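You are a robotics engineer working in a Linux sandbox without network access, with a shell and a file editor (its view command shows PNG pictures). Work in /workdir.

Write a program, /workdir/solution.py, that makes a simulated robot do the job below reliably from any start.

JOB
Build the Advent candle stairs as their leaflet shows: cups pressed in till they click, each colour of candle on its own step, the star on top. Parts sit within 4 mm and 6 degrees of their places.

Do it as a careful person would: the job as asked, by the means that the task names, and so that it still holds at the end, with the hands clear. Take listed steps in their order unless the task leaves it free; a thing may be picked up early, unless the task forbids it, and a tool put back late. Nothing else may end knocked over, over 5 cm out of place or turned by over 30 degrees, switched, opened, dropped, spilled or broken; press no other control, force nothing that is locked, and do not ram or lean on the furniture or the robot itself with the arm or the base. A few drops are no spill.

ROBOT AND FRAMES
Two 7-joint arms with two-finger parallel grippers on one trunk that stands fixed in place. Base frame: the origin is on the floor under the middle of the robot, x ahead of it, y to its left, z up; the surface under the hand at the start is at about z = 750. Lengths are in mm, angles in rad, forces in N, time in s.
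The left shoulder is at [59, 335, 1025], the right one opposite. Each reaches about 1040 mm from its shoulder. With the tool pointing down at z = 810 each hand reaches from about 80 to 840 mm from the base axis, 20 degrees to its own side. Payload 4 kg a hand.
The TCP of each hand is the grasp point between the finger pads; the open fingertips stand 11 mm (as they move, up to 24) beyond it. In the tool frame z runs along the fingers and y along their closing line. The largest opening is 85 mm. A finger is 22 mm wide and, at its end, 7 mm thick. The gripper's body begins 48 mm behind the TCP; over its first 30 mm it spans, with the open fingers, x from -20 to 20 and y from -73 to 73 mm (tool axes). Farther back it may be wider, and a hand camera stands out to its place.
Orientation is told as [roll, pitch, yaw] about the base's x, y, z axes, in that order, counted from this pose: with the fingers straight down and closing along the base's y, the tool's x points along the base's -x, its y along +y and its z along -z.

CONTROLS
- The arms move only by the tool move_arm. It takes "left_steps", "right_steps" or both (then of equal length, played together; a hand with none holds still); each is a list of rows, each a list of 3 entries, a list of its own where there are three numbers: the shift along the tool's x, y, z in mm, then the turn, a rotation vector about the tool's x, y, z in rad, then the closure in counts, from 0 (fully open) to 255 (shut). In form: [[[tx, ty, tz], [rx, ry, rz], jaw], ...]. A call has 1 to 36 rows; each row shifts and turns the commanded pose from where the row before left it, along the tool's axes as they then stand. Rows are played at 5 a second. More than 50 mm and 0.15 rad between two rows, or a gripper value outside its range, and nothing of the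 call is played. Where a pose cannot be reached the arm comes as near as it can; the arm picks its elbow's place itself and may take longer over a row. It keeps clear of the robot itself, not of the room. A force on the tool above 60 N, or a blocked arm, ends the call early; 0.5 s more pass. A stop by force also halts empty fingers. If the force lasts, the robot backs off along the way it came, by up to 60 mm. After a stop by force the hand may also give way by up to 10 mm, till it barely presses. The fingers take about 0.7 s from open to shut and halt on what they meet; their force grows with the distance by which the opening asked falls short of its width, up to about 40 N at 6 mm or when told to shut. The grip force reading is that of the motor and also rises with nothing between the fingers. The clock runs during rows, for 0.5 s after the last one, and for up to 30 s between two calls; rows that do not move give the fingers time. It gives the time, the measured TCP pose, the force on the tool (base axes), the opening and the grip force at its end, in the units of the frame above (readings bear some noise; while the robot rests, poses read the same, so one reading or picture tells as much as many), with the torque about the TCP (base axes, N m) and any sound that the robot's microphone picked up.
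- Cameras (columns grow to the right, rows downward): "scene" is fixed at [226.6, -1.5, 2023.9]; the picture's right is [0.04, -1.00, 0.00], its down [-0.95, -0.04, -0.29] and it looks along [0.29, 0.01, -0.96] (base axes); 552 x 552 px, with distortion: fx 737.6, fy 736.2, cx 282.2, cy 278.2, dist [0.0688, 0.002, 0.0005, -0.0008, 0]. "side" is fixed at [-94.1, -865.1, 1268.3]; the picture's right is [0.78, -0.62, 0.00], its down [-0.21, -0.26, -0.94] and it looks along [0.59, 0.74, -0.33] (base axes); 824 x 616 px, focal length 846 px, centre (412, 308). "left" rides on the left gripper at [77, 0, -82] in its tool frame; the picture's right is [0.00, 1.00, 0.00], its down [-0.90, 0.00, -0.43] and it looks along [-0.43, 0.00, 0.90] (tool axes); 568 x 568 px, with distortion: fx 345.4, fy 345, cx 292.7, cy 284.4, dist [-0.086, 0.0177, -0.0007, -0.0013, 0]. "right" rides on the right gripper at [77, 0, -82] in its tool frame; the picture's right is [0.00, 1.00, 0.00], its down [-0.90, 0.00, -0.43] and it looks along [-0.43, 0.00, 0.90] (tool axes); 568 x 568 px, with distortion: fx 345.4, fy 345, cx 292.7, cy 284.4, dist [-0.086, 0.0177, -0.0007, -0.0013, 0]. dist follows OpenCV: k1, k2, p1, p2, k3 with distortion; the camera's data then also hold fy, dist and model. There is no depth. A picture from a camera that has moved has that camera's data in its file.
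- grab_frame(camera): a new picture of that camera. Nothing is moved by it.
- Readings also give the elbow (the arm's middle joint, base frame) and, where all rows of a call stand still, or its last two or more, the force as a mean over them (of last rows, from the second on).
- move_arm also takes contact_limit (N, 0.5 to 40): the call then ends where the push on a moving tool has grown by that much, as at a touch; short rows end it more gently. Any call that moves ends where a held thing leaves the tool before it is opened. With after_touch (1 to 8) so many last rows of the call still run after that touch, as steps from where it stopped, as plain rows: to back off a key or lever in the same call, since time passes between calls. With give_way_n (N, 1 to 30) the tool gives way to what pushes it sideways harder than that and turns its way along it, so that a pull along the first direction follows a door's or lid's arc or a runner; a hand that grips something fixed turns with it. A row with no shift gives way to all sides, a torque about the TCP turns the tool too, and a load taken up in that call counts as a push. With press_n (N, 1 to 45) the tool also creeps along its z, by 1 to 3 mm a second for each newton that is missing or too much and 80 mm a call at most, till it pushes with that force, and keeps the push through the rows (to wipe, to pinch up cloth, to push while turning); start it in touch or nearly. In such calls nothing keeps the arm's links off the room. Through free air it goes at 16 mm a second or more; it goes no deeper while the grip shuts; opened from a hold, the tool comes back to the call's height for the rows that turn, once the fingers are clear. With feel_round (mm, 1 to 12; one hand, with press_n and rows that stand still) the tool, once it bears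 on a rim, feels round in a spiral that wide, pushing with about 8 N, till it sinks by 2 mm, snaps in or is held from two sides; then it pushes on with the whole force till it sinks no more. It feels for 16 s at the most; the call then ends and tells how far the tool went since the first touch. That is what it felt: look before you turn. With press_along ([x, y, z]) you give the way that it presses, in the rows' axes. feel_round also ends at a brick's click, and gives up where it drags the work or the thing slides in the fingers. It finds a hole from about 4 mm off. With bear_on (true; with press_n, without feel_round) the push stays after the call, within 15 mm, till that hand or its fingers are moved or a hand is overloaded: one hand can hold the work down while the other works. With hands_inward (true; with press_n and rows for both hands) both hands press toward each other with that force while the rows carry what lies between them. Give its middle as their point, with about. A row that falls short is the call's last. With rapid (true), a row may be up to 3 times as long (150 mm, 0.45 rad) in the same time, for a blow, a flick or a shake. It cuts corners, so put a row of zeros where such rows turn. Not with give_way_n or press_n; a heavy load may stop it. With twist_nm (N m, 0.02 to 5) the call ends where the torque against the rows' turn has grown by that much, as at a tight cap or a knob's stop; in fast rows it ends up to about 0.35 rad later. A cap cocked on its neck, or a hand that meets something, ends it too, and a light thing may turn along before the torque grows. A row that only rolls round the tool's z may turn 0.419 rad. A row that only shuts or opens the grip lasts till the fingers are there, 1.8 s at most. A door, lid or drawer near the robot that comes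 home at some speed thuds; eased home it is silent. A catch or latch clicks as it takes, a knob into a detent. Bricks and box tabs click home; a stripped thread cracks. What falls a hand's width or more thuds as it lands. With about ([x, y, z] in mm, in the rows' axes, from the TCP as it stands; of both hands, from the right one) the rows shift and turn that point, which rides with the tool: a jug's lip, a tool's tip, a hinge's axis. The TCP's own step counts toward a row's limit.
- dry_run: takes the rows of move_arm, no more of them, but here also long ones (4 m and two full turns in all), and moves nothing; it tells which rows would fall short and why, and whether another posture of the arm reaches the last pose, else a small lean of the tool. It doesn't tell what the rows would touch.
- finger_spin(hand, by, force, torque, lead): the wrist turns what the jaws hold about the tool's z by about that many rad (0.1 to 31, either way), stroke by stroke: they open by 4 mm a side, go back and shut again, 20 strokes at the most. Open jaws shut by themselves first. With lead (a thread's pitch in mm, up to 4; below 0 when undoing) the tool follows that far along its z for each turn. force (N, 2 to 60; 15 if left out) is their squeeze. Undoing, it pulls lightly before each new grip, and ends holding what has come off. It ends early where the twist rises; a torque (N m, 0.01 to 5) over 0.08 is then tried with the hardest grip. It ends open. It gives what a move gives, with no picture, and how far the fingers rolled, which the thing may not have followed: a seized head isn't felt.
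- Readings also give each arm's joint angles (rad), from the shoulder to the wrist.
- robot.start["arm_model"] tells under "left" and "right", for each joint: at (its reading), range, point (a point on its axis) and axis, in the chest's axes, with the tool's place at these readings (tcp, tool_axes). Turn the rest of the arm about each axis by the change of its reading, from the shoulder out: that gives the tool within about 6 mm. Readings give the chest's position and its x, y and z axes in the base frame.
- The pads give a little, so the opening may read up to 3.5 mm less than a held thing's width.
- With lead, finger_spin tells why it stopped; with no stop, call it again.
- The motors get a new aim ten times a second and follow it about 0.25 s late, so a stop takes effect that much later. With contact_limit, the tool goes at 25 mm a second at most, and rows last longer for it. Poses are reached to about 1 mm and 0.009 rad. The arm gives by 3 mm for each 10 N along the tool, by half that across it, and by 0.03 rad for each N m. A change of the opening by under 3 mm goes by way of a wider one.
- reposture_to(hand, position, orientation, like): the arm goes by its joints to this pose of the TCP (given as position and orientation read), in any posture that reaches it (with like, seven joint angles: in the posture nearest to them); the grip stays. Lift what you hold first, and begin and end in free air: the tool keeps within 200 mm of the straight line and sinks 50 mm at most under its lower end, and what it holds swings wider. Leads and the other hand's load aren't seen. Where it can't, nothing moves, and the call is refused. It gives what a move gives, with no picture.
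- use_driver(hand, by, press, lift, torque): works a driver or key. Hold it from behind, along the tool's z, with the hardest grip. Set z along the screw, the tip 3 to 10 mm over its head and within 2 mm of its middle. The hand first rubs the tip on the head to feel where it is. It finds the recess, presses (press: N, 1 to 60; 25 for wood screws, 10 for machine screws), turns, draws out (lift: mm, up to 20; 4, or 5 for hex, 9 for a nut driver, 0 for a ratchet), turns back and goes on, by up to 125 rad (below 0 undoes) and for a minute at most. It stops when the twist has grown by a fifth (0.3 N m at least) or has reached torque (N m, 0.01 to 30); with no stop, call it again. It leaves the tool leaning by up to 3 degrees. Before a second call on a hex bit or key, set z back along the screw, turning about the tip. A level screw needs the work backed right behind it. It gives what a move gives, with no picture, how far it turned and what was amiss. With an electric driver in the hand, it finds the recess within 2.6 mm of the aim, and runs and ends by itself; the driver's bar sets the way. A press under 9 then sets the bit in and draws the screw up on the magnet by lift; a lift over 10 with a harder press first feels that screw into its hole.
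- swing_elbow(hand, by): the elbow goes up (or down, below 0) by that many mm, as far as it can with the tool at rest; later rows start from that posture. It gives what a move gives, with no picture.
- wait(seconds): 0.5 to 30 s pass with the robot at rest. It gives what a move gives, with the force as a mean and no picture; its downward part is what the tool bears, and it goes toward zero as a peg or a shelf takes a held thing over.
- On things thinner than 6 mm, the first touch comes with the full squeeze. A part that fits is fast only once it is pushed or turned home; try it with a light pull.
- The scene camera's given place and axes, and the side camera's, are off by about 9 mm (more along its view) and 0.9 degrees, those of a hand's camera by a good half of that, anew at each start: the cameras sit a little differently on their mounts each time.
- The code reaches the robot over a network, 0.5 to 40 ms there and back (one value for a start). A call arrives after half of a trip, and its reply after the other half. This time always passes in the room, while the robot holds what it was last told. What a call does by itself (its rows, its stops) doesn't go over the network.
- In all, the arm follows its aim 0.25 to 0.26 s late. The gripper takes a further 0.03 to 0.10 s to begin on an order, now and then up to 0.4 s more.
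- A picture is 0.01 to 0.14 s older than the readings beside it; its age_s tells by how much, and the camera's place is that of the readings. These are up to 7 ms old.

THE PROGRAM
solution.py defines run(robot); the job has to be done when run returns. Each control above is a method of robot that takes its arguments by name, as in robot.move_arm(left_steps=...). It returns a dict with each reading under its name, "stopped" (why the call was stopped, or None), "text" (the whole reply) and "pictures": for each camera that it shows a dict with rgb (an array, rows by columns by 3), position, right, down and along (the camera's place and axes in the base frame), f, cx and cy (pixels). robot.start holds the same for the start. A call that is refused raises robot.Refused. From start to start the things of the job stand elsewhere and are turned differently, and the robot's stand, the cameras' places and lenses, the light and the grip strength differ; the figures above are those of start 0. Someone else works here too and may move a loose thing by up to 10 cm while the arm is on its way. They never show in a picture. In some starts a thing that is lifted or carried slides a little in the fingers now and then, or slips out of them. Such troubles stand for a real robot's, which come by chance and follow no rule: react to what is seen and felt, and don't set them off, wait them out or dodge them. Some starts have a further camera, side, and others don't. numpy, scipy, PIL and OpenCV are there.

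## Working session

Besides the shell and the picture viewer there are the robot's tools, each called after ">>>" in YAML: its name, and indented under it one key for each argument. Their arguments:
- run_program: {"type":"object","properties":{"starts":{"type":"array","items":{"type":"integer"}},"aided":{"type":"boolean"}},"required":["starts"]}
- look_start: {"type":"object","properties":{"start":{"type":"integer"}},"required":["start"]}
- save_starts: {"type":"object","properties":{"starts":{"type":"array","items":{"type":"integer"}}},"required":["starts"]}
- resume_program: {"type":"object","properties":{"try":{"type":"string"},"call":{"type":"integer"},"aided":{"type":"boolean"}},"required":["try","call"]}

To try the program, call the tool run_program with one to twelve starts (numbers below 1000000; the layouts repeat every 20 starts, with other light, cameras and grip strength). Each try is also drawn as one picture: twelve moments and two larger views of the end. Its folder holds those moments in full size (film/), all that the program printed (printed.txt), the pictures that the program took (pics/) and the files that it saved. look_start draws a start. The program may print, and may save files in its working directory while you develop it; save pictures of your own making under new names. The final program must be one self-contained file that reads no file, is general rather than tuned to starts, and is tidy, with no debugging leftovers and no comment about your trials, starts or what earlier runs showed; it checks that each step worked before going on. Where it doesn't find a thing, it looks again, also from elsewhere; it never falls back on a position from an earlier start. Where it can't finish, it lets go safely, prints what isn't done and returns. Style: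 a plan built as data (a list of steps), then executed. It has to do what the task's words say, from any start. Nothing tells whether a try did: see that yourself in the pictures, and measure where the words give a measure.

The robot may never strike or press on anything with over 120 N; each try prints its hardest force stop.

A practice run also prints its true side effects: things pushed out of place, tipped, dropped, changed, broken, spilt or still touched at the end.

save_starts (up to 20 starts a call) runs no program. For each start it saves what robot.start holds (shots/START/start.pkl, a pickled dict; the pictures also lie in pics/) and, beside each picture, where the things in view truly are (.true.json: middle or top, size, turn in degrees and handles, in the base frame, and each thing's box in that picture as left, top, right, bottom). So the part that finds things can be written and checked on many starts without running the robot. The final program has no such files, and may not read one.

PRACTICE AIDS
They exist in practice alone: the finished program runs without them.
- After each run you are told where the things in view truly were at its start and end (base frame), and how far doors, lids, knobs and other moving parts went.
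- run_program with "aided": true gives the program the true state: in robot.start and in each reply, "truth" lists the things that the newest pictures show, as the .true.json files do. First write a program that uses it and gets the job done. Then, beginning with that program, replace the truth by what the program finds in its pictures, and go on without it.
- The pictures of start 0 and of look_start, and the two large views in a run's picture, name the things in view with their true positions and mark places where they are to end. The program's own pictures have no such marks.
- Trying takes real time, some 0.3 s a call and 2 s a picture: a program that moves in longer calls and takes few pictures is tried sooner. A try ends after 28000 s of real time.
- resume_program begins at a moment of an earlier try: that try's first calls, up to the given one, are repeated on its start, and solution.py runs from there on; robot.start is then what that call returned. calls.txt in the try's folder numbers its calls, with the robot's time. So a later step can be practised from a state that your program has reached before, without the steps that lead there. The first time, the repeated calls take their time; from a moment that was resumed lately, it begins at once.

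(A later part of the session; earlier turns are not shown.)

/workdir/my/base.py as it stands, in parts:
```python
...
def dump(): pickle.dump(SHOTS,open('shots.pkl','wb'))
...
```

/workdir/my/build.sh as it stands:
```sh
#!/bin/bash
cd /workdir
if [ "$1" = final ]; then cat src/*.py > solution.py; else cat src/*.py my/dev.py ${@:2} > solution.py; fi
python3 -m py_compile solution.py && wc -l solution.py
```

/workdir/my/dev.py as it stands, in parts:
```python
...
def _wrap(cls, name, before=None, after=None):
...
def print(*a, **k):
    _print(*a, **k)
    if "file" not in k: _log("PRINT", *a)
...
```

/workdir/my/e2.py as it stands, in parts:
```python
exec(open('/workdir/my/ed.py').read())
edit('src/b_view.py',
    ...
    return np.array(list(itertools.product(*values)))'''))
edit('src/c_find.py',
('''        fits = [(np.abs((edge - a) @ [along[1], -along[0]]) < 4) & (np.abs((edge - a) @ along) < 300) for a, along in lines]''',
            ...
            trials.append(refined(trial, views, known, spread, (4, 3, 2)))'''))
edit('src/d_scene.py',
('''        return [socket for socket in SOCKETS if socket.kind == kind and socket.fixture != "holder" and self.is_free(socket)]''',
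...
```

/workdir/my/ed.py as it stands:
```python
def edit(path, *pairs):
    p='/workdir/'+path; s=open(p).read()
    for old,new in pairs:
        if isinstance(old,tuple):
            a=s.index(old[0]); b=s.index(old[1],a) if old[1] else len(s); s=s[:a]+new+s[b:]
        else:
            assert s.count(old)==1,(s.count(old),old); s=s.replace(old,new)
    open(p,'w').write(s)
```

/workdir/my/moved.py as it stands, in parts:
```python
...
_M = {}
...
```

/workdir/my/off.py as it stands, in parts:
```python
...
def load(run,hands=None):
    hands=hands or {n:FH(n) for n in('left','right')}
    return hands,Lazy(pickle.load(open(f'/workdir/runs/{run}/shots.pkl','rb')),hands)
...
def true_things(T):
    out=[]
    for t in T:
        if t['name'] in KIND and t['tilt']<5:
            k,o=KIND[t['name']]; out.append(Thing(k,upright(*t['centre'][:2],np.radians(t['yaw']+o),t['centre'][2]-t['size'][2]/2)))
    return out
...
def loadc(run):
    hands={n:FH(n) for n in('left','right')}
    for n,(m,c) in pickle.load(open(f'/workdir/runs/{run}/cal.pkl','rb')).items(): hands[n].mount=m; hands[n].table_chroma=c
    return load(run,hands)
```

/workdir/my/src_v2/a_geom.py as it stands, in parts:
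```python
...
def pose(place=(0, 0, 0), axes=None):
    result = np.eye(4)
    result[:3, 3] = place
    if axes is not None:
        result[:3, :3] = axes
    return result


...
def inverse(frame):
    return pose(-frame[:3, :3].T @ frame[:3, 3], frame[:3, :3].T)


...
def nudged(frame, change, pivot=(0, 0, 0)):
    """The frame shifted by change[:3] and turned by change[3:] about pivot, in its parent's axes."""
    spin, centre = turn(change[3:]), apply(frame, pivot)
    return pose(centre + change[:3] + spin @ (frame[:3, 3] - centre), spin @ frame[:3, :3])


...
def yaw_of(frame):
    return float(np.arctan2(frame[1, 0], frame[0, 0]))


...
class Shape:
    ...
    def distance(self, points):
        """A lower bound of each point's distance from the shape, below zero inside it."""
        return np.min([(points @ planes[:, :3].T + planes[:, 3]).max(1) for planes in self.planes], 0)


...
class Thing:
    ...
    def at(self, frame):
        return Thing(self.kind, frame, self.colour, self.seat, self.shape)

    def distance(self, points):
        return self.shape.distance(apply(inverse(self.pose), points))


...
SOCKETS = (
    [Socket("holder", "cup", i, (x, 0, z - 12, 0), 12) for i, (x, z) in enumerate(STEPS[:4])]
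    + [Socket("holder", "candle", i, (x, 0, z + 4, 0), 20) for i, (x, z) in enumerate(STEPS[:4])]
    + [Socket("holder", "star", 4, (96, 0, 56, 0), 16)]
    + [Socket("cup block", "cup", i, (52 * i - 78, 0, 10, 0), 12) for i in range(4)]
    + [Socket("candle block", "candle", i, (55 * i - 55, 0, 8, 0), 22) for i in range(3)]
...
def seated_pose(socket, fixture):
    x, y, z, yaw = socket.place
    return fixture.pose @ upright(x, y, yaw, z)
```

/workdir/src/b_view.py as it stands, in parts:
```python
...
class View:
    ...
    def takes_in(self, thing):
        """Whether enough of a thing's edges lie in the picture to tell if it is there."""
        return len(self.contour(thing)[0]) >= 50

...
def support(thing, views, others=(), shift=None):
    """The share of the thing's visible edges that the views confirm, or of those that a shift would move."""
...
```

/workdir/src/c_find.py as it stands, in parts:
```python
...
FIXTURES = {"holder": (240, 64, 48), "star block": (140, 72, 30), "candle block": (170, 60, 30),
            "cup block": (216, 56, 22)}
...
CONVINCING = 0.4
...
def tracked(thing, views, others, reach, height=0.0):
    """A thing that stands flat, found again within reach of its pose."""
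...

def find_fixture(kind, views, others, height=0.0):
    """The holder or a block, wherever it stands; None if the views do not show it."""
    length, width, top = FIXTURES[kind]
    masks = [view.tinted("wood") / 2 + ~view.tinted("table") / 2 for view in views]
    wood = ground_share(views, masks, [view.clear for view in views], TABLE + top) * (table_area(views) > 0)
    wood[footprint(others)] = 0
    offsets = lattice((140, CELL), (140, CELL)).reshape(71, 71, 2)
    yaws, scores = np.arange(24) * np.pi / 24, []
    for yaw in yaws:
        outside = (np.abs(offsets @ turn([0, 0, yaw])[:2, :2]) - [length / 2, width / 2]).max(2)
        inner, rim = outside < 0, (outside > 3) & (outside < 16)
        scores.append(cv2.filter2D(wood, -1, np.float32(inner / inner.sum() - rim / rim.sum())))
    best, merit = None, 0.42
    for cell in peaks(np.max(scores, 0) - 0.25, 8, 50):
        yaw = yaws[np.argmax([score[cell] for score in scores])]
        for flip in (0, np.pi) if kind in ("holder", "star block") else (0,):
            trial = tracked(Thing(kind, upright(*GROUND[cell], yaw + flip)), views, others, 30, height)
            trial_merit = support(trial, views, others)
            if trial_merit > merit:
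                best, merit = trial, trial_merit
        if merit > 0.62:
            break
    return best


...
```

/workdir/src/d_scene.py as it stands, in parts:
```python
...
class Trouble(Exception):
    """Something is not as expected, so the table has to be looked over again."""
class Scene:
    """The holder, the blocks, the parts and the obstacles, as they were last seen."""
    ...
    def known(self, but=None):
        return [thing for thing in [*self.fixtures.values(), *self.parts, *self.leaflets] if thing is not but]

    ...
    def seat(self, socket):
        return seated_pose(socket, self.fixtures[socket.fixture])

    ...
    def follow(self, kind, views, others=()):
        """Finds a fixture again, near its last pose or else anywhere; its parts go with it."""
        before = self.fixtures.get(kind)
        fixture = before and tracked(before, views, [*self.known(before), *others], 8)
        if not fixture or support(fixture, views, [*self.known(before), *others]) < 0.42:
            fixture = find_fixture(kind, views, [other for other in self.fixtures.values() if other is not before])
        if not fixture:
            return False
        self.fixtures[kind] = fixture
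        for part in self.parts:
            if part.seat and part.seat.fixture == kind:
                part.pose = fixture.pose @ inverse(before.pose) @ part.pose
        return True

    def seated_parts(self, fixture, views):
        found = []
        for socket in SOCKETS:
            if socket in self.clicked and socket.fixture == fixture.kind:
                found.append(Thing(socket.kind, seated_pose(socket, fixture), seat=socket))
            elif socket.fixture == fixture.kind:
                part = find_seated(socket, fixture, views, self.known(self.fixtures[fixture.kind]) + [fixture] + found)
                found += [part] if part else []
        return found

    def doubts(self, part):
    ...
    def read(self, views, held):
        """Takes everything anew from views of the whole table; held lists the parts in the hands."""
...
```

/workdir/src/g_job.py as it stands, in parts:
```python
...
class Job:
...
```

>>> run_program:
  starts: [84,86,88,90,91,93]
  aided: true

```text
start 84: the program ran to its end; ended at 579 s after 370 calls; force stops 0; side effects: none; picture: runs/019_start84/film.png
truly, at the start (base frame, mm): stepped holder middle [524.0, -4.0, 786.0], turned -118.0 degrees; advent candle middle [350.0, 186.0, 808.0], turned 90.0 degrees; advent candle middle [587.0, -272.0, 808.0], turned 123.0 degrees; advent candle middle [295.0, 186.0, 808.0], turned 90.0 degrees; advent candle middle [405.0, 185.0, 808.0], turned 90.0 degrees; wooden star middle [520.0, -315.0, 808.0], turned -57.0 degrees; candle cup middle [460.0, 299.0, 768.0], turned -54.0 degrees; candle cup middle [304.0, -299.0, 768.0], turned 118.0 degrees; candle cup middle [294.0, -69.0, 768.0], turned -44.0 degrees; candle cup middle [341.0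, -222.0, 768.0], turned 170.0 degrees; candle block middle [350.0, 186.0, 765.0], turned -90.0 degrees; cup block middle [360.0, -30.0, 761.0], turned -90.0 degrees; red tape gun middle [459.0, 437.0, 779.0], turned 5.0 degrees; star block middle [554.0, -294.0, 765.0], turned -57.0 degrees; candle stairs leaflet middle [775.0, 7.0, 883.0], turned -85.0 degrees; mould seal middle [490.0, -440.0, 770.0], turned 90.0 degrees
truly, at the end (base frame, mm): stepped holder middle [524.0, -3.0, 786.0], turned -118.0 degrees; advent candle middle [569.0, 81.0, 828.0], turned 92.0 degrees; advent candle middle [547.0, 39.0, 840.0], turned 122.0 degrees; advent candle middle [525.0, -3.0, 852.0], turned 107.0 degrees; advent candle middle [501.0, -46.0, 864.0], turned 92.0 degrees; wooden star middle [479.0, -88.0, 850.0], turned -118.0 degrees; candle cup middle [569.0, 81.0, 780.0], turned -55.0 degrees; candle cup middle [502.0, -46.0, 816.0], turned 30.0 degrees; candle cup middle [547.0, 39.0, 792.0], turned -42.0 degrees; candle cup middle [524.0, -3.0, 804.0], turned 172.0 degrees; upper mould half middle [370.0, -600.0, 774.0], turned 90.0 degrees; wick pin middle [529.0, -729.0, 807.0], turned 90.0 degrees; lower mould half middle [390.0, -480.0, 770.0], turned 90.0 degrees; brown carton back wall middle [440.0, 670.0, 761.0], turned to 178.0 degrees (shut 90.0, open 0.0); brown carton right wall middle [440.0, 640.0, 754.0], turned to 2.0 degrees (shut 90.0, open 0.0); red tape gun middle [459.0, 437.0, 779.0], turned 5.0 degrees
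truly, parts that move: brown carton back wall turns from 90 (shut) to 0 (open) degrees: 178 at the start, 178 to 178 on the way, 178 at the end; brown carton right wall turns from 90 (shut) to 0 (open) degrees: 2 at the start, 2 to 2 on the way, 2 at the end; brown carton right top flap turns from 90 (shut) to 0 (open) degrees: -0 at the start, -0 to -0 on the way, -0 at the end; brown carton back top flap turns from 90 (shut) to 0 (open) degrees: 0 at the start, 0 to 0 on the way, 0 at the end; brown carton back bottom flap turns from 90 (shut) to 0 (open) degrees: 0 at the start, 0 to 0 on the way, 0 at the end
cup on step 2: the hand met something on its way to the cup
The candle stairs are built.

start 86: the program ran to its end; ended at 670 s after 439 calls; force stops 0; side effects: none; picture: runs/019_start86/film.png
truly, at the start (base frame, mm): stepped holder middle [477.0, -14.0, 786.0], turned -93.0 degrees; advent candle middle [380.0, 221.0, 808.0], turned 72.0 degrees; advent candle middle [458.0, -296.0, 808.0], turned 71.0 degrees; advent candle middle [328.0, 238.0, 808.0], turned 72.0 degrees; advent candle middle [433.0, 204.0, 808.0], turned 72.0 degrees; wooden star middle [382.0, -270.0, 808.0], turned -109.0 degrees; candle cup middle [267.0, -186.0, 768.0], turned -91.0 degrees; candle cup middle [388.0, 124.0, 768.0], turned 142.0 degrees; candle cup middle [396.0, -12.0, 768.0], turned 99.0 degrees; candle cup middle [496.0, -190.0, 768.0], turned -175.0 degrees; star block middle [420.0, -283.0, 765.0], turned -109.0 degrees; mould seal middle [440.0, -440.0, 770.0], turned 90.0 degrees; candle block middle [380.0, 221.0, 765.0], turned -108.0 degrees; seal rest middle [440.0, -440.0, 761.0], turned 90.0 degrees; candle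 stairs leaflet middle [713.0, -12.0, 883.0], turned -100.0 degrees; lower mould half middle [340.0, -480.0, 770.0], turned 90.0 degrees
truly, at the end (base frame, mm): stepped holder middle [477.0, -14.0, 786.0], turned -93.0 degrees; advent candle middle [482.0, 81.0, 828.0], turned 72.0 degrees; advent candle middle [479.0, 33.0, 840.0], turned 72.0 degrees; advent candle middle [477.0, -15.0, 852.0], turned -78.0 degrees; advent candle middle [474.0, -63.0, 864.0], turned 72.0 degrees; wooden star middle [472.0, -111.0, 850.0], turned -93.0 degrees; candle cup middle [474.0, -62.0, 816.0], turned -125.0 degrees; candle cup middle [482.0, 82.0, 780.0], turned 140.0 degrees; candle cup middle [479.0, 34.0, 792.0], turned 65.0 degrees; candle cup middle [477.0, -14.0, 804.0], turned -178.0 degrees; wick pin middle [480.0, -729.0, 807.0], turned 90.0 degrees; upper mould half middle [320.0, -600.0, 774.0], turned 90.0 degrees; lower mould half middle [340.0, -480.0, 770.0], turned 90.0 degrees; red tape gun middle [408.0, 437.0, 779.0], turned 5.0 degrees; brown carton right top flap middle [470.0, 640.0, 754.0], turned to -0.0 degrees (shut 90.0, open 0.0); brown carton back top flap middle [474.0, 670.0, 761.0], turned to 0.0 degrees (shut 90.0, open 0.0)
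truly, parts that move: brown carton right top flap turns from 90 (shut) to 0 (open) degrees: -0 at the start, -0 to -0 on the way, -0 at the end; brown carton back top flap turns from 90 (shut) to 0 (open) degrees: 0 at the start, 0 to 0 on the way, 0 at the end; brown carton back wall turns from 90 (shut) to 0 (open) degrees: 178 at the start, 178 to 178 on the way, 178 at the end; brown carton right wall turns from 90 (shut) to 0 (open) degrees: 2 at the start, 2 to 2 on the way, 2 at the end; brown carton right bottom flap turns from 90 (shut) to 0 (open) degrees: -0 at the start, -0 to -0 on the way, -0 at the end; brown carton back bottom flap turns from 90 (shut) to 0 (open) degrees: 0 at the start, 0 to 0 on the way, 0 at the end
cup on step 4: the holder is no longer there
green candle on step 3: the holder is no longer there
The candle stairs are built.

start 88: the program ran to its end; ended at 713 s after 453 calls; force stops 0; side effects: none; picture: runs/019_start88/film.png
truly, at the start (base frame, mm): stepped holder middle [603.0, 45.0, 786.0], turned -71.0 degrees; advent candle middle [614.0, 310.0, 808.0], turned 69.0 degrees; advent candle middle [593.0, -162.0, 808.0], turned 99.0 degrees; advent candle middle [563.0, 330.0, 808.0], turned 69.0 degrees; advent candle middle [665.0, 290.0, 808.0], turned 69.0 degrees; wooden star middle [514.0, -175.0, 808.0], turned -81.0 degrees; candle cup middle [438.0, 315.0, 768.0], turned 109.0 degrees; candle cup middle [490.0, 82.0, 768.0], turned 45.0 degrees; candle cup middle [447.0, 216.0, 768.0], turned -172.0 degrees; candle cup middle [386.0, 247.0, 768.0], turned 177.0 degrees; star block middle [553.0, -169.0, 765.0], turned -81.0 degrees; candle block middle [614.0, 310.0, 765.0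], turned -111.0 degrees; cup block middle [410.0, 70.0, 761.0], turned -90.0 degrees; red tape gun middle [508.0, 537.0, 779.0], turned 5.0 degrees; mould seal middle [540.0, -340.0, 770.0], turned 90.0 degrees; seal rest middle [540.0, -340.0, 761.0], turned 90.0 degrees
truly, at the end (base frame, mm): stepped holder middle [602.0, 45.0, 786.0], turned -71.0 degrees; advent candle middle [571.0, 136.0, 828.0], turned 64.0 degrees; advent candle middle [586.0, 91.0, 840.0], turned 110.0 degrees; advent candle middle [603.0, 46.0, 852.0], turned 64.0 degrees; advent candle middle [618.0, 0.0, 864.0], turned 64.0 degrees; wooden star middle [634.0, -45.0, 850.0], turned -71.0 degrees; candle cup middle [571.0, 136.0, 780.0], turned 111.0 degrees; candle cup middle [618.0, 0.0, 816.0], turned 49.0 degrees; candle cup middle [587.0, 91.0, 792.0], turned -173.0 degrees; candle cup middle [602.0, 45.0, 804.0], turned 61.0 degrees; wick pin middle [580.0, -629.0, 807.0], turned 90.0 degrees; upper mould half middle [420.0, -500.0, 774.0], turned 90.0 degrees; red tape gun middle [508.0, 537.0, 779.0], turned 5.0 degrees; lower mould half middle [440.0, -380.0, 770.0], turned 90.0 degrees; pin block middle [580.0, -630.0, 767.0], turned -90.0 degrees
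truly, parts that move: brown carton right wall turns from 90 (shut) to 0 (open) degrees: 2 at the start, 2 to 2 on the way, 2 at the end; brown carton right bottom flap turns from 90 (shut) to 0 (open) degrees: -0 at the start, -0 to -0 on the way, -0 at the end; brown carton back bottom flap turns from 90 (shut) to 0 (open) degrees: 0 at the start, 0 to 0 on the way, 0 at the end
cup on step 2: the cup is not where it was seen
yellow candle on step 2: the candle is not where it was seen
blue candle on step 4: the candle met something above the holder
The candle stairs are built.

start 90: the program ran to its end; ended at 550 s after 356 calls; force stops 0; side effects: none; picture: runs/019_start90/film.png
truly, at the start (base frame, mm): stepped holder middle [539.0, 126.0, 786.0], turned 96.0 degrees; advent candle middle [579.0, 319.0, 808.0], turned 79.0 degrees; advent candle middle [501.0, -85.0, 808.0], turned 96.0 degrees; advent candle middle [525.0, 329.0, 808.0], turned 79.0 degrees; advent candle middle [633.0, 309.0, 808.0], turned 79.0 degrees; wooden star middle [421.0, -94.0, 808.0], turned -84.0 degrees; candle cup middle [398.0, 301.0, 768.0], turned 43.0 degrees; candle cup middle [672.0, 19.0, 768.0], turned 100.0 degrees; candle cup middle [576.0, 461.0, 768.0], turned -160.0 degrees; candle cup middle [343.0, 174.0, 768.0], turned 78.0 degrees; red tape gun middle [509.0, 587.0, 779.0], turned 5.0 degrees; candle block middle [579.0, 319.0, 765.0], turned -101.0 degrees; star block middle [461.0, -90.0, 765.0], turned -84.0 degrees; cup block middle [410.0, 120.0, 761.0], turned -90.0 degrees; mould seal middle [540.0, -290.0, 770.0], turned 90.0 degrees; lower mould half middle [440.0, -330.0, 770.0], turned 90.0 degrees
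truly, at the end (base frame, mm): stepped holder middle [539.0, 126.0, 786.0], turned 96.0 degrees; advent candle middle [549.0, 31.0, 828.0], turned 81.0 degrees; advent candle middle [545.0, 78.0, 840.0], turned 96.0 degrees; advent candle middle [540.0, 126.0, 852.0], turned 81.0 degrees; advent candle middle [534.0, 174.0, 864.0], turned 67.0 degrees; wooden star middle [529.0, 221.0, 850.0], turned -84.0 degrees; candle cup middle [539.0, 126.0, 804.0], turned 49.0 degrees; candle cup middle [550.0, 30.0, 780.0], turned 79.0 degrees; candle cup middle [534.0, 174.0, 816.0], turned -157.0 degrees; candle cup middle [544.0, 78.0, 792.0], turned 160.0 degrees; wick pin middle [579.0, -579.0, 807.0], turned 90.0 degrees; upper mould half middle [420.0, -450.0, 774.0], turned 90.0 degrees; red tape gun middle [509.0, 587.0, 779.0], turned 5.0 degrees; pin block middle [580.0, -580.0, 767.0], turned -90.0 degrees; brown carton right bottom flap middle [410.0, 790.0, 754.0], turned to -0.0 degrees (shut 90.0, open 0.0); brown carton back bottom flap middle [406.0, 820.0, 761.0], turned to 0.0 degrees (shut 90.0, open 0.0)
truly, parts that move: brown carton right bottom flap turns from 90 (shut) to 0 (open) degrees: -0 at the start, -0 to -0 on the way, -0 at the end; brown carton back bottom flap turns from 90 (shut) to 0 (open) degrees: 0 at the start, 0 to 0 on the way, 0 at the end; brown carton right wall turns from 90 (shut) to 0 (open) degrees: 2 at the start, 2 to 2 on the way, 2 at the end; brown carton back wall turns from 90 (shut) to 0 (open) degrees: 178 at the start, 178 to 178 on the way, 178 at the end; brown carton right top flap turns from 90 (shut) to 0 (open) degrees: -0 at the start, -0 to -0 on the way, -0 at the end; brown carton back top flap turns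 from 90 (shut) to 0 (open) degrees: 0 at the start, 0 to 0 on the way, 0 at the end
cup on step 1: the holder is no longer there
The candle stairs are built.

start 91: the program ran to its end; ended at 2461 s after 1377 calls; force stops 0; side effects: none; picture: runs/019_start91/film.png
truly, at the start (base frame, mm): stepped holder middle [542.0, -15.0, 786.0], turned 105.0 degrees; advent candle middle [435.0, 221.0, 808.0], turned 77.0 degrees; advent candle middle [467.0, -247.0, 808.0], turned 105.0 degrees; advent candle middle [382.0, 233.0, 808.0], turned 77.0 degrees; advent candle middle [489.0, 208.0, 808.0], turned 77.0 degrees; wooden star middle [390.0, -268.0, 808.0], turned -75.0 degrees; candle cup middle [362.0, 105.0, 766.0], turned -129.0 degrees; candle cup middle [300.0, 11.0, 768.0], turned -67.0 degrees; candle cup middle [433.0, -17.0, 768.0], turned 168.0 degrees; candle cup middle [564.0, -222.0, 768.0], turned -128.0 degrees; candle block middle [435.0, 221.0, 765.0], turned -103.0 degrees; star block middle [429.0, -257.0, 765.0], turned -75.0 degrees; red tape gun middle [458.0, 437.0, 779.0], turned 5.0 degrees; cup block middle [360.0, -30.0, 761.0], turned -90.0 degrees; candle stairs leaflet middle [781.0, -119.0, 883.0], turned -89.0 degrees; mould seal middle [490.0, -440.0, 770.0], turned 90.0 degrees
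truly, at the end (base frame, mm): stepped holder middle [542.0, -15.0, 786.0], turned 105.0 degrees; advent candle middle [567.0, -107.0, 828.0], turned 47.0 degrees; advent candle middle [555.0, -60.0, 840.0], turned 105.0 degrees; advent candle middle [543.0, -15.0, 852.0], turned 75.0 degrees; advent candle middle [530.0, 31.0, 864.0], turned 75.0 degrees; wooden star middle [517.0, 78.0, 850.0], turned -76.0 degrees; candle cup middle [530.0, 32.0, 816.0], turned 54.0 degrees; candle cup middle [542.0, -15.0, 804.0], turned -129.0 degrees; candle cup middle [555.0, -61.0, 792.0], turned 168.0 degrees; candle cup middle [567.0, -107.0, 780.0], turned -129.0 degrees; upper mould half middle [370.0, -600.0, 774.0], turned 90.0 degrees; wick pin middle [530.0, -729.0, 807.0], turned 90.0 degrees; brown carton back bottom flap middle [356.0, 670.0, 761.0], turned to 0.0 degrees (shut 90.0, open 0.0); brown carton right bottom flap middle [360.0, 640.0, 754.0], turned to -0.0 degrees (shut 90.0, open 0.0); lower mould half middle [390.0, -480.0, 770.0], turned 90.0 degrees; brown carton back wall middle [440.0, 670.0, 761.0], turned to 178.0 degrees (shut 90.0, open 0.0)
truly, parts that move: brown carton back bottom flap turns from 90 (shut) to 0 (open) degrees: 0 at the start, 0 to 0 on the way, 0 at the end; brown carton right bottom flap turns from 90 (shut) to 0 (open) degrees: -0 at the start, -0 to -0 on the way, -0 at the end; brown carton back wall turns from 90 (shut) to 0 (open) degrees: 178 at the start, 178 to 178 on the way, 178 at the end; brown carton right wall turns from 90 (shut) to 0 (open) degrees: 2 at the start, 2 to 2 on the way, 2 at the end; brown carton right top flap turns from 90 (shut) to 0 (open) degrees: -0 at the start, -0 to -0 on the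 way, -0 at the end; brown carton back top flap turns from 90 (shut) to 0 (open) degrees: 0 at the start, 0 to 0 on the way, 0 at the end; brown carton front bottom flap turns from 90 (shut) to 0 (open) degrees: 0 at the start, 0 to 0 on the way, 0 at the end; brown carton left bottom flap turns from 90 (shut) to 0 (open) degrees: 0 at the start, 0 to 0 on the way, 0 at the end
cup on step 4: the holder is no longer there
red candle on step 1: the candle is not where it was seen
red candle on step 1: what is needed for the red candle on step 1 is not in view
red candle on step 1: what is needed for the red candle on step 1 is not in view
green candle on step 3: what is needed for the green candle on step 3 is not in view
green candle on step 3: what is needed for the green candle on step 3 is not in view
green candle on step 3: what is needed for the green candle on step 3 is not in view
green candle on step 3: what is needed for the green candle on step 3 is not in view
green candle on step 3: the candle is not where it was seen
star on step 5: the holder is no longer there
The candle stairs are built.

start 93: the program ran to its end; ended at 591 s after 392 calls; force stops 0; side effects: none; picture: runs/019_start93/film.png
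truly, at the start (base frame, mm): stepped holder middle [527.0, -17.0, 786.0], turned -107.0 degrees; advent candle middle [506.0, 223.0, 808.0], turned 95.0 degrees; advent candle middle [549.0, -213.0, 808.0], turned 90.0 degrees; advent candle middle [451.0, 219.0, 808.0], turned 95.0 degrees; advent candle middle [561.0, 227.0, 808.0], turned 95.0 degrees; wooden star middle [469.0, -212.0, 808.0], turned -90.0 degrees; candle cup middle [651.0, -78.0, 768.0], turned -69.0 degrees; candle cup middle [491.0, -327.0, 768.0], turned -78.0 degrees; candle cup middle [342.0, -49.0, 766.0], turned 59.0 degrees; candle cup middle [655.0, -268.0, 768.0], turned 48.0 degrees; star block middle [509.0, -213.0, 765.0], turned -90.0 degrees; candle block middle [506.0, 223.0, 765.0], turned -85.0 degrees; mould seal middle [540.0, -440.0, 770.0], turned 90.0 degrees; cup block middle [388.0, -48.0, 761.0], turned -101.0 degrees; seal rest middle [540.0, -440.0, 761.0], turned 90.0 degrees; lower mould half middle [440.0, -480.0, 770.0], turned 90.0 degrees
truly, at the end (base frame, mm): stepped holder middle [527.0, -17.0, 786.0], turned -107.0 degrees; advent candle middle [555.0, 75.0, 828.0], turned 88.0 degrees; advent candle middle [541.0, 29.0, 840.0], turned 88.0 degrees; advent candle middle [527.0, -17.0, 852.0], turned 87.0 degrees; advent candle middle [513.0, -63.0, 864.0], turned 88.0 degrees; wooden star middle [499.0, -109.0, 850.0], turned 73.0 degrees; candle cup middle [555.0, 74.0, 780.0], turned -45.0 degrees; candle cup middle [513.0, -63.0, 816.0], turned -79.0 degrees; candle cup middle [541.0, 29.0, 792.0], turned -52.0 degrees; candle cup middle [527.0, -17.0, 804.0], turned -65.0 degrees; upper mould half middle [420.0, -600.0, 774.0], turned 90.0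 degrees; brown carton back bottom flap middle [406.0, 670.0, 761.0], turned to 0.0 degrees (shut 90.0, open 0.0); brown carton right bottom flap middle [410.0, 640.0, 754.0], turned to -0.0 degrees (shut 90.0, open 0.0); lower mould half middle [440.0, -480.0, 770.0], turned 90.0 degrees; wick pin middle [580.0, -729.0, 807.0], turned 90.0 degrees; brown carton back wall middle [490.0, 670.0, 761.0], turned to 178.0 degrees (shut 90.0, open 0.0)
truly, parts that move: brown carton back bottom flap turns from 90 (shut) to 0 (open) degrees: 0 at the start, 0 to 0 on the way, 0 at the end; brown carton right bottom flap turns from 90 (shut) to 0 (open) degrees: -0 at the start, -0 to -0 on the way, -0 at the end; brown carton back wall turns from 90 (shut) to 0 (open) degrees: 178 at the start, 178 to 178 on the way, 178 at the end; brown carton right wall turns from 90 (shut) to 0 (open) degrees: 2 at the start, 2 to 2 on the way, 2 at the end; brown carton right top flap turns from 90 (shut) to 0 (open) degrees: -0 at the start, -0 to -0 on the way, -0 at the end
cup on step 3: the cup is not where it was seen
The candle stairs are built.
```

```bash
cd /workdir; cp my/final_v2.py solution.py; for s in 84 86 88 90 91 93; do echo "== $s"; grep -A4 "falsified" runs/019_start$s/log.txt | grep -E "falsified|PRINT|load #|again #" | sed -E 's/ cpu [0-9.]+//; s/([0-9])\.[0-9]*([] ])/\1\2/g; s/  +/ /g; s/err \[[^]]*\] tilt [0-9.\/]*//' | cut -c1-120; done 2>&1 | head -70; grep -E "READ" runs/019_start91/log.txt | cut -c1-220 | head -8
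```

```text
== 84
[ 69] DROP (falsified) holder by [48 0 0] turn 0.06
[ 97] again #12 cup d[1 1 0 ] ev 0 
[ 102] again #13 cup d[-0 -1 0 ] ev 0 
[ 310] DROP (falsified) candle block by [54 9 0 ] turn 0.25
[ 322] again #40 candle d[-54 -9 -0] ev 0 
[ 326] again #41 candle d[ 0 0 -0] ev 0 
[ 438] DROP (falsified) holder by [-59 0 0 ] turn -0.01
[ 447] again #56 candle d[ 0 -0 0 ] ev 0 
[ 452] again #57 candle d[ 1 0 -0] ev 0 
[ 483] DROP (falsified) star block by [92 22 0 ] turn -0.00
[ 492] again #62 star d[-64 -69 -0] ev 0 
[ 495] again #63 star d[ 0 0 -0] ev 0 
== 86
[ 212] DROP (falsified) holder by [34 0 0 ] turn 0.01
[ 218] again #27 cup d[-0 -0 0 ] ev 0 
[ 224] again #28 cup d[-0 0 0 ] ev 0 
[ 349] DROP (falsified) candle block by [-70 0 0 ] turn -0.09
[ 355] again #45 candle d[-68 21 0] ev 0 
[ 360] again #46 candle d[ 0 -0 -0] ev 0 
[ 427] DROP (falsified) holder by [-61 56 0 ] turn 0.11
[ 440] again #56 candle d[ 0 -1 -0] ev 0 
[ 445] again #57 candle d[-0 -0 -0] ev 0 
[ 575] DROP (falsified) holder by [-96 0 0 ] turn -0.12
[ 583] again #74 star d[-0 -0 -0] ev 0 
[ 589] again #75 star d[-0 -0 -0] ev 0 
== 88
[ 78] DROP (falsified) holder by [48 -0 0] turn 0.01
[ 107] again #12 cup d[ 0 -0 0 ] ev 0 
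[ 112] again #13 cup d[-0 0 0 ] ev 0 
[ 367] DROP (falsified) star block by [-40 0 0] turn -0.17
[ 379] PRINT yellow candle on step 2: the candle is not where it was seen
[ 511] DROP (falsified) holder by [-37 0 0 ] turn -0.01
[ 517] again #65 candle d[ 0 -0 -0] ev 0 
[ 522] again #66 candle d[-1 -0 -0 ] ev 0 
[ 608] DROP (falsified) holder by [38 0 0 ] turn -0.00
[ 619] again #77 star d[ 0 -0 -0] ev 0 
[ 625] again #78 star d[-0 0 -0] ev 0 
== 90
[ 81] DROP (falsified) holder by [-23 40 0 ] turn 0.06
[ 107] again #12 cup d[1 0 0 ] ev 0 
[ 113] again #13 cup d[-0 -0 0 ] ev 0 
[ 301] DROP (falsified) candle block by [35 0 0 ] turn -0.21
[ 306] again #39 candle d[34 -6 -0] ev 0 
[ 311] again #40 candle d[-0 -0 -0] ev 0 
[ 420] DROP (falsified) holder by [-22 -0 0 ] turn 0.06
[ 425] again #55 candle d[-0 0 -0] ev 0 
[ 430] again #56 candle d[-1 0 -0] ev 0 
[ 461] DROP (falsified) holder by [-91 -0 0 ] turn 0.13
[ 465] again #62 star d[-0 0 -0] ev 0 
[ 471] again #63 star d[-0 -0 0] ev 0 
== 91
[ 207] DROP (falsified) holder by [-51 0 0 ] turn 0.10
[ 211] again #27 cup d[0 0 0 ] ev 0 
[ 216] again #28 cup d[0 0 0 ] ev 0 
[ 294] DROP (falsified) candle block by [55 0 0] turn -0.09
[ 302] PRINT red candle on step 1: the candle is not where it was seen
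[2160] DROP (falsified) holder by [34 0 0 ] turn -0.02
[2181] again #311 candle d[ 5 -1 -0] ev 0 
[2186] PRINT green candle on step 3: the candle is not where it was seen
[2303] DROP (falsified) holder by [ 41 -23 0 ] turn -0.17
[2314] again #329 star d[ 0 0 -0] ev 0 
[2320] again #330 star d[-0 1 0] ev 0 
== 93
[ 148] DROP (falsified) holder by [ 2 -47 0 ] turn 0.07
[ 154] again #21 cup d[-0 0 0 ] ev 0 
[ 160] again #22 cup d[0 0 0 ] ev 0 
[ 322] DROP (falsified) candle block by [17 72 0 ] turn -0.01
[ 336] again #45 candle d[-12 -72 -0 ] ev 0 
[ 341] again #46 candle d[-0 -1 -0] ev 0 
[  71.3] READ 6 views to #11 cpu 16.7 leaflets 3 {'holder': ([542.0, -14.0], 0.8), 'star block': ([429.0, -257.0], 0.78), 'candle block': ([435.0, 221.0], 0.85), 'cup block': ([360.0, -30.0], 0.81)}
[ 263.9] READ 6 views to #35 cpu 9.5 leaflets 3 {'holder': ([542.0, -14.0], 0.78), 'star block': ([429.0, -258.0], 0.81), 'candle block': ([435.0, 221.0], 0.76), 'cup block': ([360.0, -30.0], 0.87)}
[ 340.8] READ 6 views to #45 cpu 16.3 leaflets 3 {'holder': ([542.0, -14.0], 0.78), 'star block': ([429.0, -257.0], 0.83), 'candle block': ([397.0, 230.0], 0.49), 'cup block': ([360.0, -30.0], 0.82)}
[ 386.8] READ 14 views to #53 cpu 31.0 leaflets 3 {'holder': ([542.0, -14.0], 0.77), 'star block': ([429.0, -257.0], 0.77), 'candle block': ([403.0, 228.0], 0.47), 'cup block': ([360.0, -30.0], 0.83)}
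[ 641.6] READ 6 views to #91 cpu 18.0 leaflets 3 {'holder': ([542.0, -14.0], 0.8), 'star block': ([429.0, -257.0], 0.79), 'candle block': ([398.0, 230.0], 0.54), 'cup block': ([360.0, -30.0], 0.8)}
[ 690.0] READ 14 views to #99 cpu 30.7 leaflets 3 {'holder': ([542.0, -14.0], 0.8), 'star block': ([429.0, -257.0], 0.78), 'candle block': ([403.0, 228.0], 0.49), 'cup block': ([360.0, -30.0], 0.82)}
[ 931.4] READ 6 views to #133 cpu 17.6 leaflets 3 {'holder': ([542.0, -14.0], 0.8), 'star block': ([429.0, -258.0], 0.8), 'candle block': ([395.0, 230.0], 0.48), 'cup block': ([360.0, -30.0], 0.89)}
[ 979.5] READ 14 views to #141 cpu 30.5 leaflets 3 {'holder': ([542.0, -14.0], 0.79), 'star block': ([429.0, -257.0], 0.77), 'candle block': ([395.0, 230.0], 0.43), 'cup block': ([360.0, -30.0], 0.83)}
```

```bash
cd /workdir; grep -n "def loadc" -A8 my/off.py | cut -c1-200; cat > my/t11.py <<'E'
exec(open('/workdir/my/off.py').read())
rng=np.random.default_rng(0); R=[]
for run in sys.argv[1:]:
    hands,V=loadc(run)
    fx={t.kind:t for v in V[0:6] for t in true_things(v.truth) if t.kind in FIXTURES}
    for i in range(12,min(len(V),80)):
        tag=V.shots[i][0]
        if tag not in('see_load','see_again') or rng.random()<.4: continue
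        v=V[i]; T=true_things(v.truth); fx.update({t.kind:t for t in T if t.kind in FIXTURES})
        parts=[t for t in T if t.kind not in FIXTURES]
        f=min(fx.values(),key=lambda f:f.distance(v.tool[None,:3,3]*[1,1,0]+[0,0,760])[0])
        if f.kind=='cup block' or f.distance(v.tool[None,:3,3]*[1,1,0]+[0,0,760])[0]>30 or not v.takes_in(f): continue
        others=[o for o in fx.values() if o is not f]+parts
        def m(f): 
            f=tracked(f,[v],others,8); return support(f,[v],others),support(f,[v],others,np.array([1.,0,0])),support(f,[v],others,np.array([0,1.,0]))
        good=m(f); d=rng.choice([-1,1])*rng.uniform(15,70); g=f.at(f.pose@pose((d,0,0)))
        R.append((f.kind,*good,*(m(g) if v.takes_in(g) else (0,0,0)),run,i,d))
pickle.dump(R,open(f'my/r11_{sys.argv[1]}.pkl','wb'))
E
(python3 my/t11.py 016_start63 016_start67 016_start69 016_start71 019_start88 & python3 my/t11.py 016_start75 016_start76 016_start77 016_start79 019_start93; wait); python3 - <<'E'
import pickle,glob,numpy as np
np.set_printoptions(precision=2,suppress=True,linewidth=170)
R=[r for f in glob.glob('/workdir/my/r11_*.pkl') for r in pickle.load(open(f,'rb'))]
for k in sorted({r[0] for r in R}):
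    A=np.array([r[1:7] for r in R if r[0]==k]); print(k,len(A))
    for j,n in enumerate(['all','x','y']): print('  ',n,'good',np.percentile(A[:,j],[0,2,10,50]),'slid',np.percentile(A[:,3+j],[50,90,98,100]))
E
```

```text
73:def loadc(run):
74-    hands={n:FH(n) for n in('left','right')}
75-    for n,(m,c) in pickle.load(open(f'/workdir/runs/{run}/cal.pkl','rb')).items(): hands[n].mount=m; hands[n].table_chroma=c
76-    return load(run,hands)
candle block 32
   all good [0.62 0.62 0.66 0.76] slid [0.53 0.61 0.68 0.71]
   x good [0.41 0.42 0.53 0.67] slid [0.07 0.12 0.15 0.15]
   y good [0.62 0.64 0.7  0.79] slid [0.64 0.74 0.79 0.81]
holder 140
   all good [0.52 0.54 0.67 0.75] slid [0.33 0.46 0.52 0.59]
   x good [0.33 0.45 0.6  0.72] slid [0.19 0.42 0.48 0.51]
   y good [0.56 0.62 0.69 0.78] slid [0.38 0.64 0.73 0.82]
star block 22
   all good [0.58 0.59 0.62 0.71] slid [0.37 0.45 0.51 0.53]
   x good [0.49 0.5  0.55 0.66] slid [0.09 0.14 0.18 0.21]
   y good [0.58 0.59 0.61 0.73] slid [0.47 0.58 0.7  0.71]
```

```bash
cd /workdir; cat > my/e3.py <<'E'
exec(open('/workdir/my/ed.py').read())
s=open('src/d_scene.py').read()
a=s.index('        before = self.fixtures.get(kind)'); b=s.index('    def seated_parts')
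s=s[:a]+'''        before = self.fixtures.get(kind)
        own = [part for part in self.parts if part.seat and part.seat.fixture == kind]
        rest = [thing for thing in [*self.known(before), *others] if thing not in own]

        def carried(fixture):
            return [part.at(fixture.pose @ inverse(before.pose) @ part.pose) for part in own]

        def merit(fixture):
            return lengthwise_support(fixture, views, rest + carried(fixture)) if fixture else 0.0

        best = before and tracked(before, views, rest + own, 8)
        if merit(best) < 0.58:
            elsewhere = find_fixture(kind, views, [other for other in self.fixtures.values() if other is not before])
            best = elsewhere if merit(elsewhere) > merit(best) + 0.05 else best
        if merit(best) < CONVINCING:
            return False
        for part, moved in zip(own, carried(best)):
            part.pose = moved.pose
        self.fixtures[kind] = best
        return True

'''+s[b:]
open('src/d_scene.py','w').write(s)
edit('src/c_find.py',
('''def find_fixture(kind, views, others, height=0.0):''',
'''def lengthwise_support(fixture, views, others):
    """The support for a fixture, with extra weight on the edges that tell whether it has slid along its length."""
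    return (support(fixture, views, others) + support(fixture, views, others, np.array([1.0, 0, 0]))) / 2


def find_fixture(kind, views, others, height=0.0):'''))
E
python3 my/e3.py; cat > my/t12.py <<'E'
exec(open('/workdir/my/off.py').read())
import collections
rng=np.random.default_rng(1); C=collections.Counter(); low=collections.defaultdict(list)
def trial(label,views,fx,parts,f,moved):
    sc=Scene(); sc.fixtures=dict(fx); sc.parts=[p.at(p.pose.copy()) for p in parts]
    if moved:
        a=rng.uniform(0,6.28) if rng.random()<.3 else yaw_of(f.pose)+np.pi*rng.integers(2); d=rng.uniform(15,70)
        g=f.at(nudged(f.pose,np.r_[d*np.cos(a),d*np.sin(a),0,0,0,rng.normal()*.05])); sc.fixtures[f.kind]=g
        for p in sc.parts:
            if p.seat and p.seat.fixture==f.kind: p.pose=g.pose@inverse(f.pose)@p.pose
        if len(views)==1 and not views[0].takes_in(g): return
    t0=time.process_time(); ok=sc.follow(f.kind,views); dt=time.process_time()-t0
    r='lost' if not ok else 'right' if np.linalg.norm(sc.fixtures[f.kind].middle-f.middle)<3 else 'WRONG'
    C[label,moved,r]+=1
    if not moved and ok: low[label,f.kind].append(lengthwise_support(sc.fixtures[f.kind],views,sc.known(sc.fixtures[f.kind])))
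for run in sys.argv[1:]:
    hands,V=loadc(run)
    fx={t.kind:t for v in V[0:6] for t in true_things(v.truth) if t.kind in FIXTURES}
    for f in fx.values(): trial('survey',V[0:6],fx,[],f,False)
    for i in range(12,min(len(V),80)):
        if V.shots[i][0] not in('see_load','see_again') or rng.random()<.5: continue
        v=V[i]; T=true_things(v.truth); fx.update({t.kind:t for t in T if t.kind in FIXTURES})
        parts=[t for t in T if t.kind not in FIXTURES]
        for p in parts: p.seat=next((s for s in SOCKETS if s.kind==p.kind and s.fixture in fx and np.linalg.norm(seated_pose(s,fx[s.fixture])[:3,3]-p.pose[:3,3])<4),None)
        q=v.tool[None,:3,3]*[1,1,0]+[0,0,760]; f=min(fx.values(),key=lambda f:f.distance(q)[0])
        if f.kind=='cup block' or f.distance(q)[0]>30 or not v.takes_in(f): continue
        for moved in(False,True): trial('single',[v],fx,parts,f,moved)
    last=V[len(V)-6:len(V)]; fx.update({t.kind:t for v in last for t in true_things(v.truth) if t.kind in FIXTURES})
    for f in fx.values():
        for moved in(False,True): trial('survey',last,fx,[],f,moved)
print(sorted(C.items())); print({k:np.sort(v)[:3].round(2).tolist() for k,v in low.items()})
E
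(python3 my/t12.py 016_start63 016_start67 016_start69 016_start71 019_start88 019_start84 019_start86 & python3 my/t12.py 016_start75 016_start76 016_start77 016_start79 019_start93 019_start90 019_start91; wait)
```

```text
[(('single', False, 'right'), 106), (('single', True, 'WRONG'), 2), (('single', True, 'lost'), 5), (('single', True, 'right'), 99), (('survey', False, 'right'), 55), (('survey', True, 'lost'), 1), (('survey', True, 'right'), 27)]
{('survey', 'holder'): [0.54, 0.55, 0.56], ('survey', 'candle block'): [0.64, 0.67, 0.69], ('survey', 'cup block'): [0.78, 0.79, 0.79], ('single', 'holder'): [0.5, 0.51, 0.52], ('single', 'candle block'): [0.57, 0.6, 0.61], ('single', 'star block'): [0.53, 0.55, 0.58], ('survey', 'star block'): [0.63, 0.64, 0.66]}
[(('single', False, 'right'), 109), (('single', True, 'WRONG'), 2), (('single', True, 'lost'), 8), (('single', True, 'right'), 99), (('survey', False, 'right'), 56), (('survey', True, 'lost'), 1), (('survey', True, 'right'), 27)]
{('survey', 'holder'): [0.53, 0.55, 0.55], ('survey', 'candle block'): [0.65, 0.69, 0.7], ('survey', 'cup block'): [0.69, 0.7, 0.73], ('survey', 'star block'): [0.6, 0.6, 0.63], ('single', 'holder'): [0.44, 0.45, 0.48], ('single', 'candle block'): [0.54, 0.61, 0.61], ('single', 'star block'): [0.58, 0.6, 0.65]}
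```

```bash
cd /workdir; cat > my/e4.py <<'E'
exec(open('/workdir/my/ed.py').read())
edit('src/d_scene.py',
('''        if merit(best) < CONVINCING:
            return False''','''        if not best or support(best, views, rest + carried(best)) < CONVINCING:
            return False'''))
E
python3 my/e4.py; (python3 my/t12.py 016_start63 016_start67 016_start69 016_start71 019_start88 019_start84 019_start86 & python3 my/t12.py 016_start75 016_start76 016_start77 016_start79 019_start93 019_start90 019_start91; wait) | grep -v "^{"; my/build.sh dev my/moved.py
```

```text
[(('single', False, 'right'), 106), (('single', True, 'WRONG'), 3), (('single', True, 'lost'), 4), (('single', True, 'right'), 99), (('survey', False, 'right'), 55), (('survey', True, 'lost'), 1), (('survey', True, 'right'), 27)]
[(('single', False, 'right'), 109), (('single', True, 'WRONG'), 3), (('single', True, 'lost'), 7), (('single', True, 'right'), 99), (('survey', False, 'right'), 56), (('survey', True, 'lost'), 1), (('survey', True, 'right'), 27)]
2035 solution.py
```

```bash
cd /workdir; cat >> my/moved.py <<'E'
_insert = Job.insert
def _failing(j, hand, goal):
    if _M["give up"] and goal.socket[:3] == ("holder", "candle", 3):
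        globals()["ATTEMPTS"] = 2
        raise Trouble("made to fail")
    if _M["give up"] and goal.socket[:3] == ("holder", "candle", 2): globals()["ATTEMPTS"] = 3
    return _insert(j, hand, goal)
Job.insert = _failing
_wrap(Job, "__init__", lambda j, r: _M.__setitem__("give up", any(t["name"] == "stepped holder" and abs(t["centre"][0] - 494) < 2 and abs(t["centre"][1] - 31) < 3 for t in r.start["truth"])))
E
my/build.sh dev my/moved.py
```

```text
2044 solution.py
```

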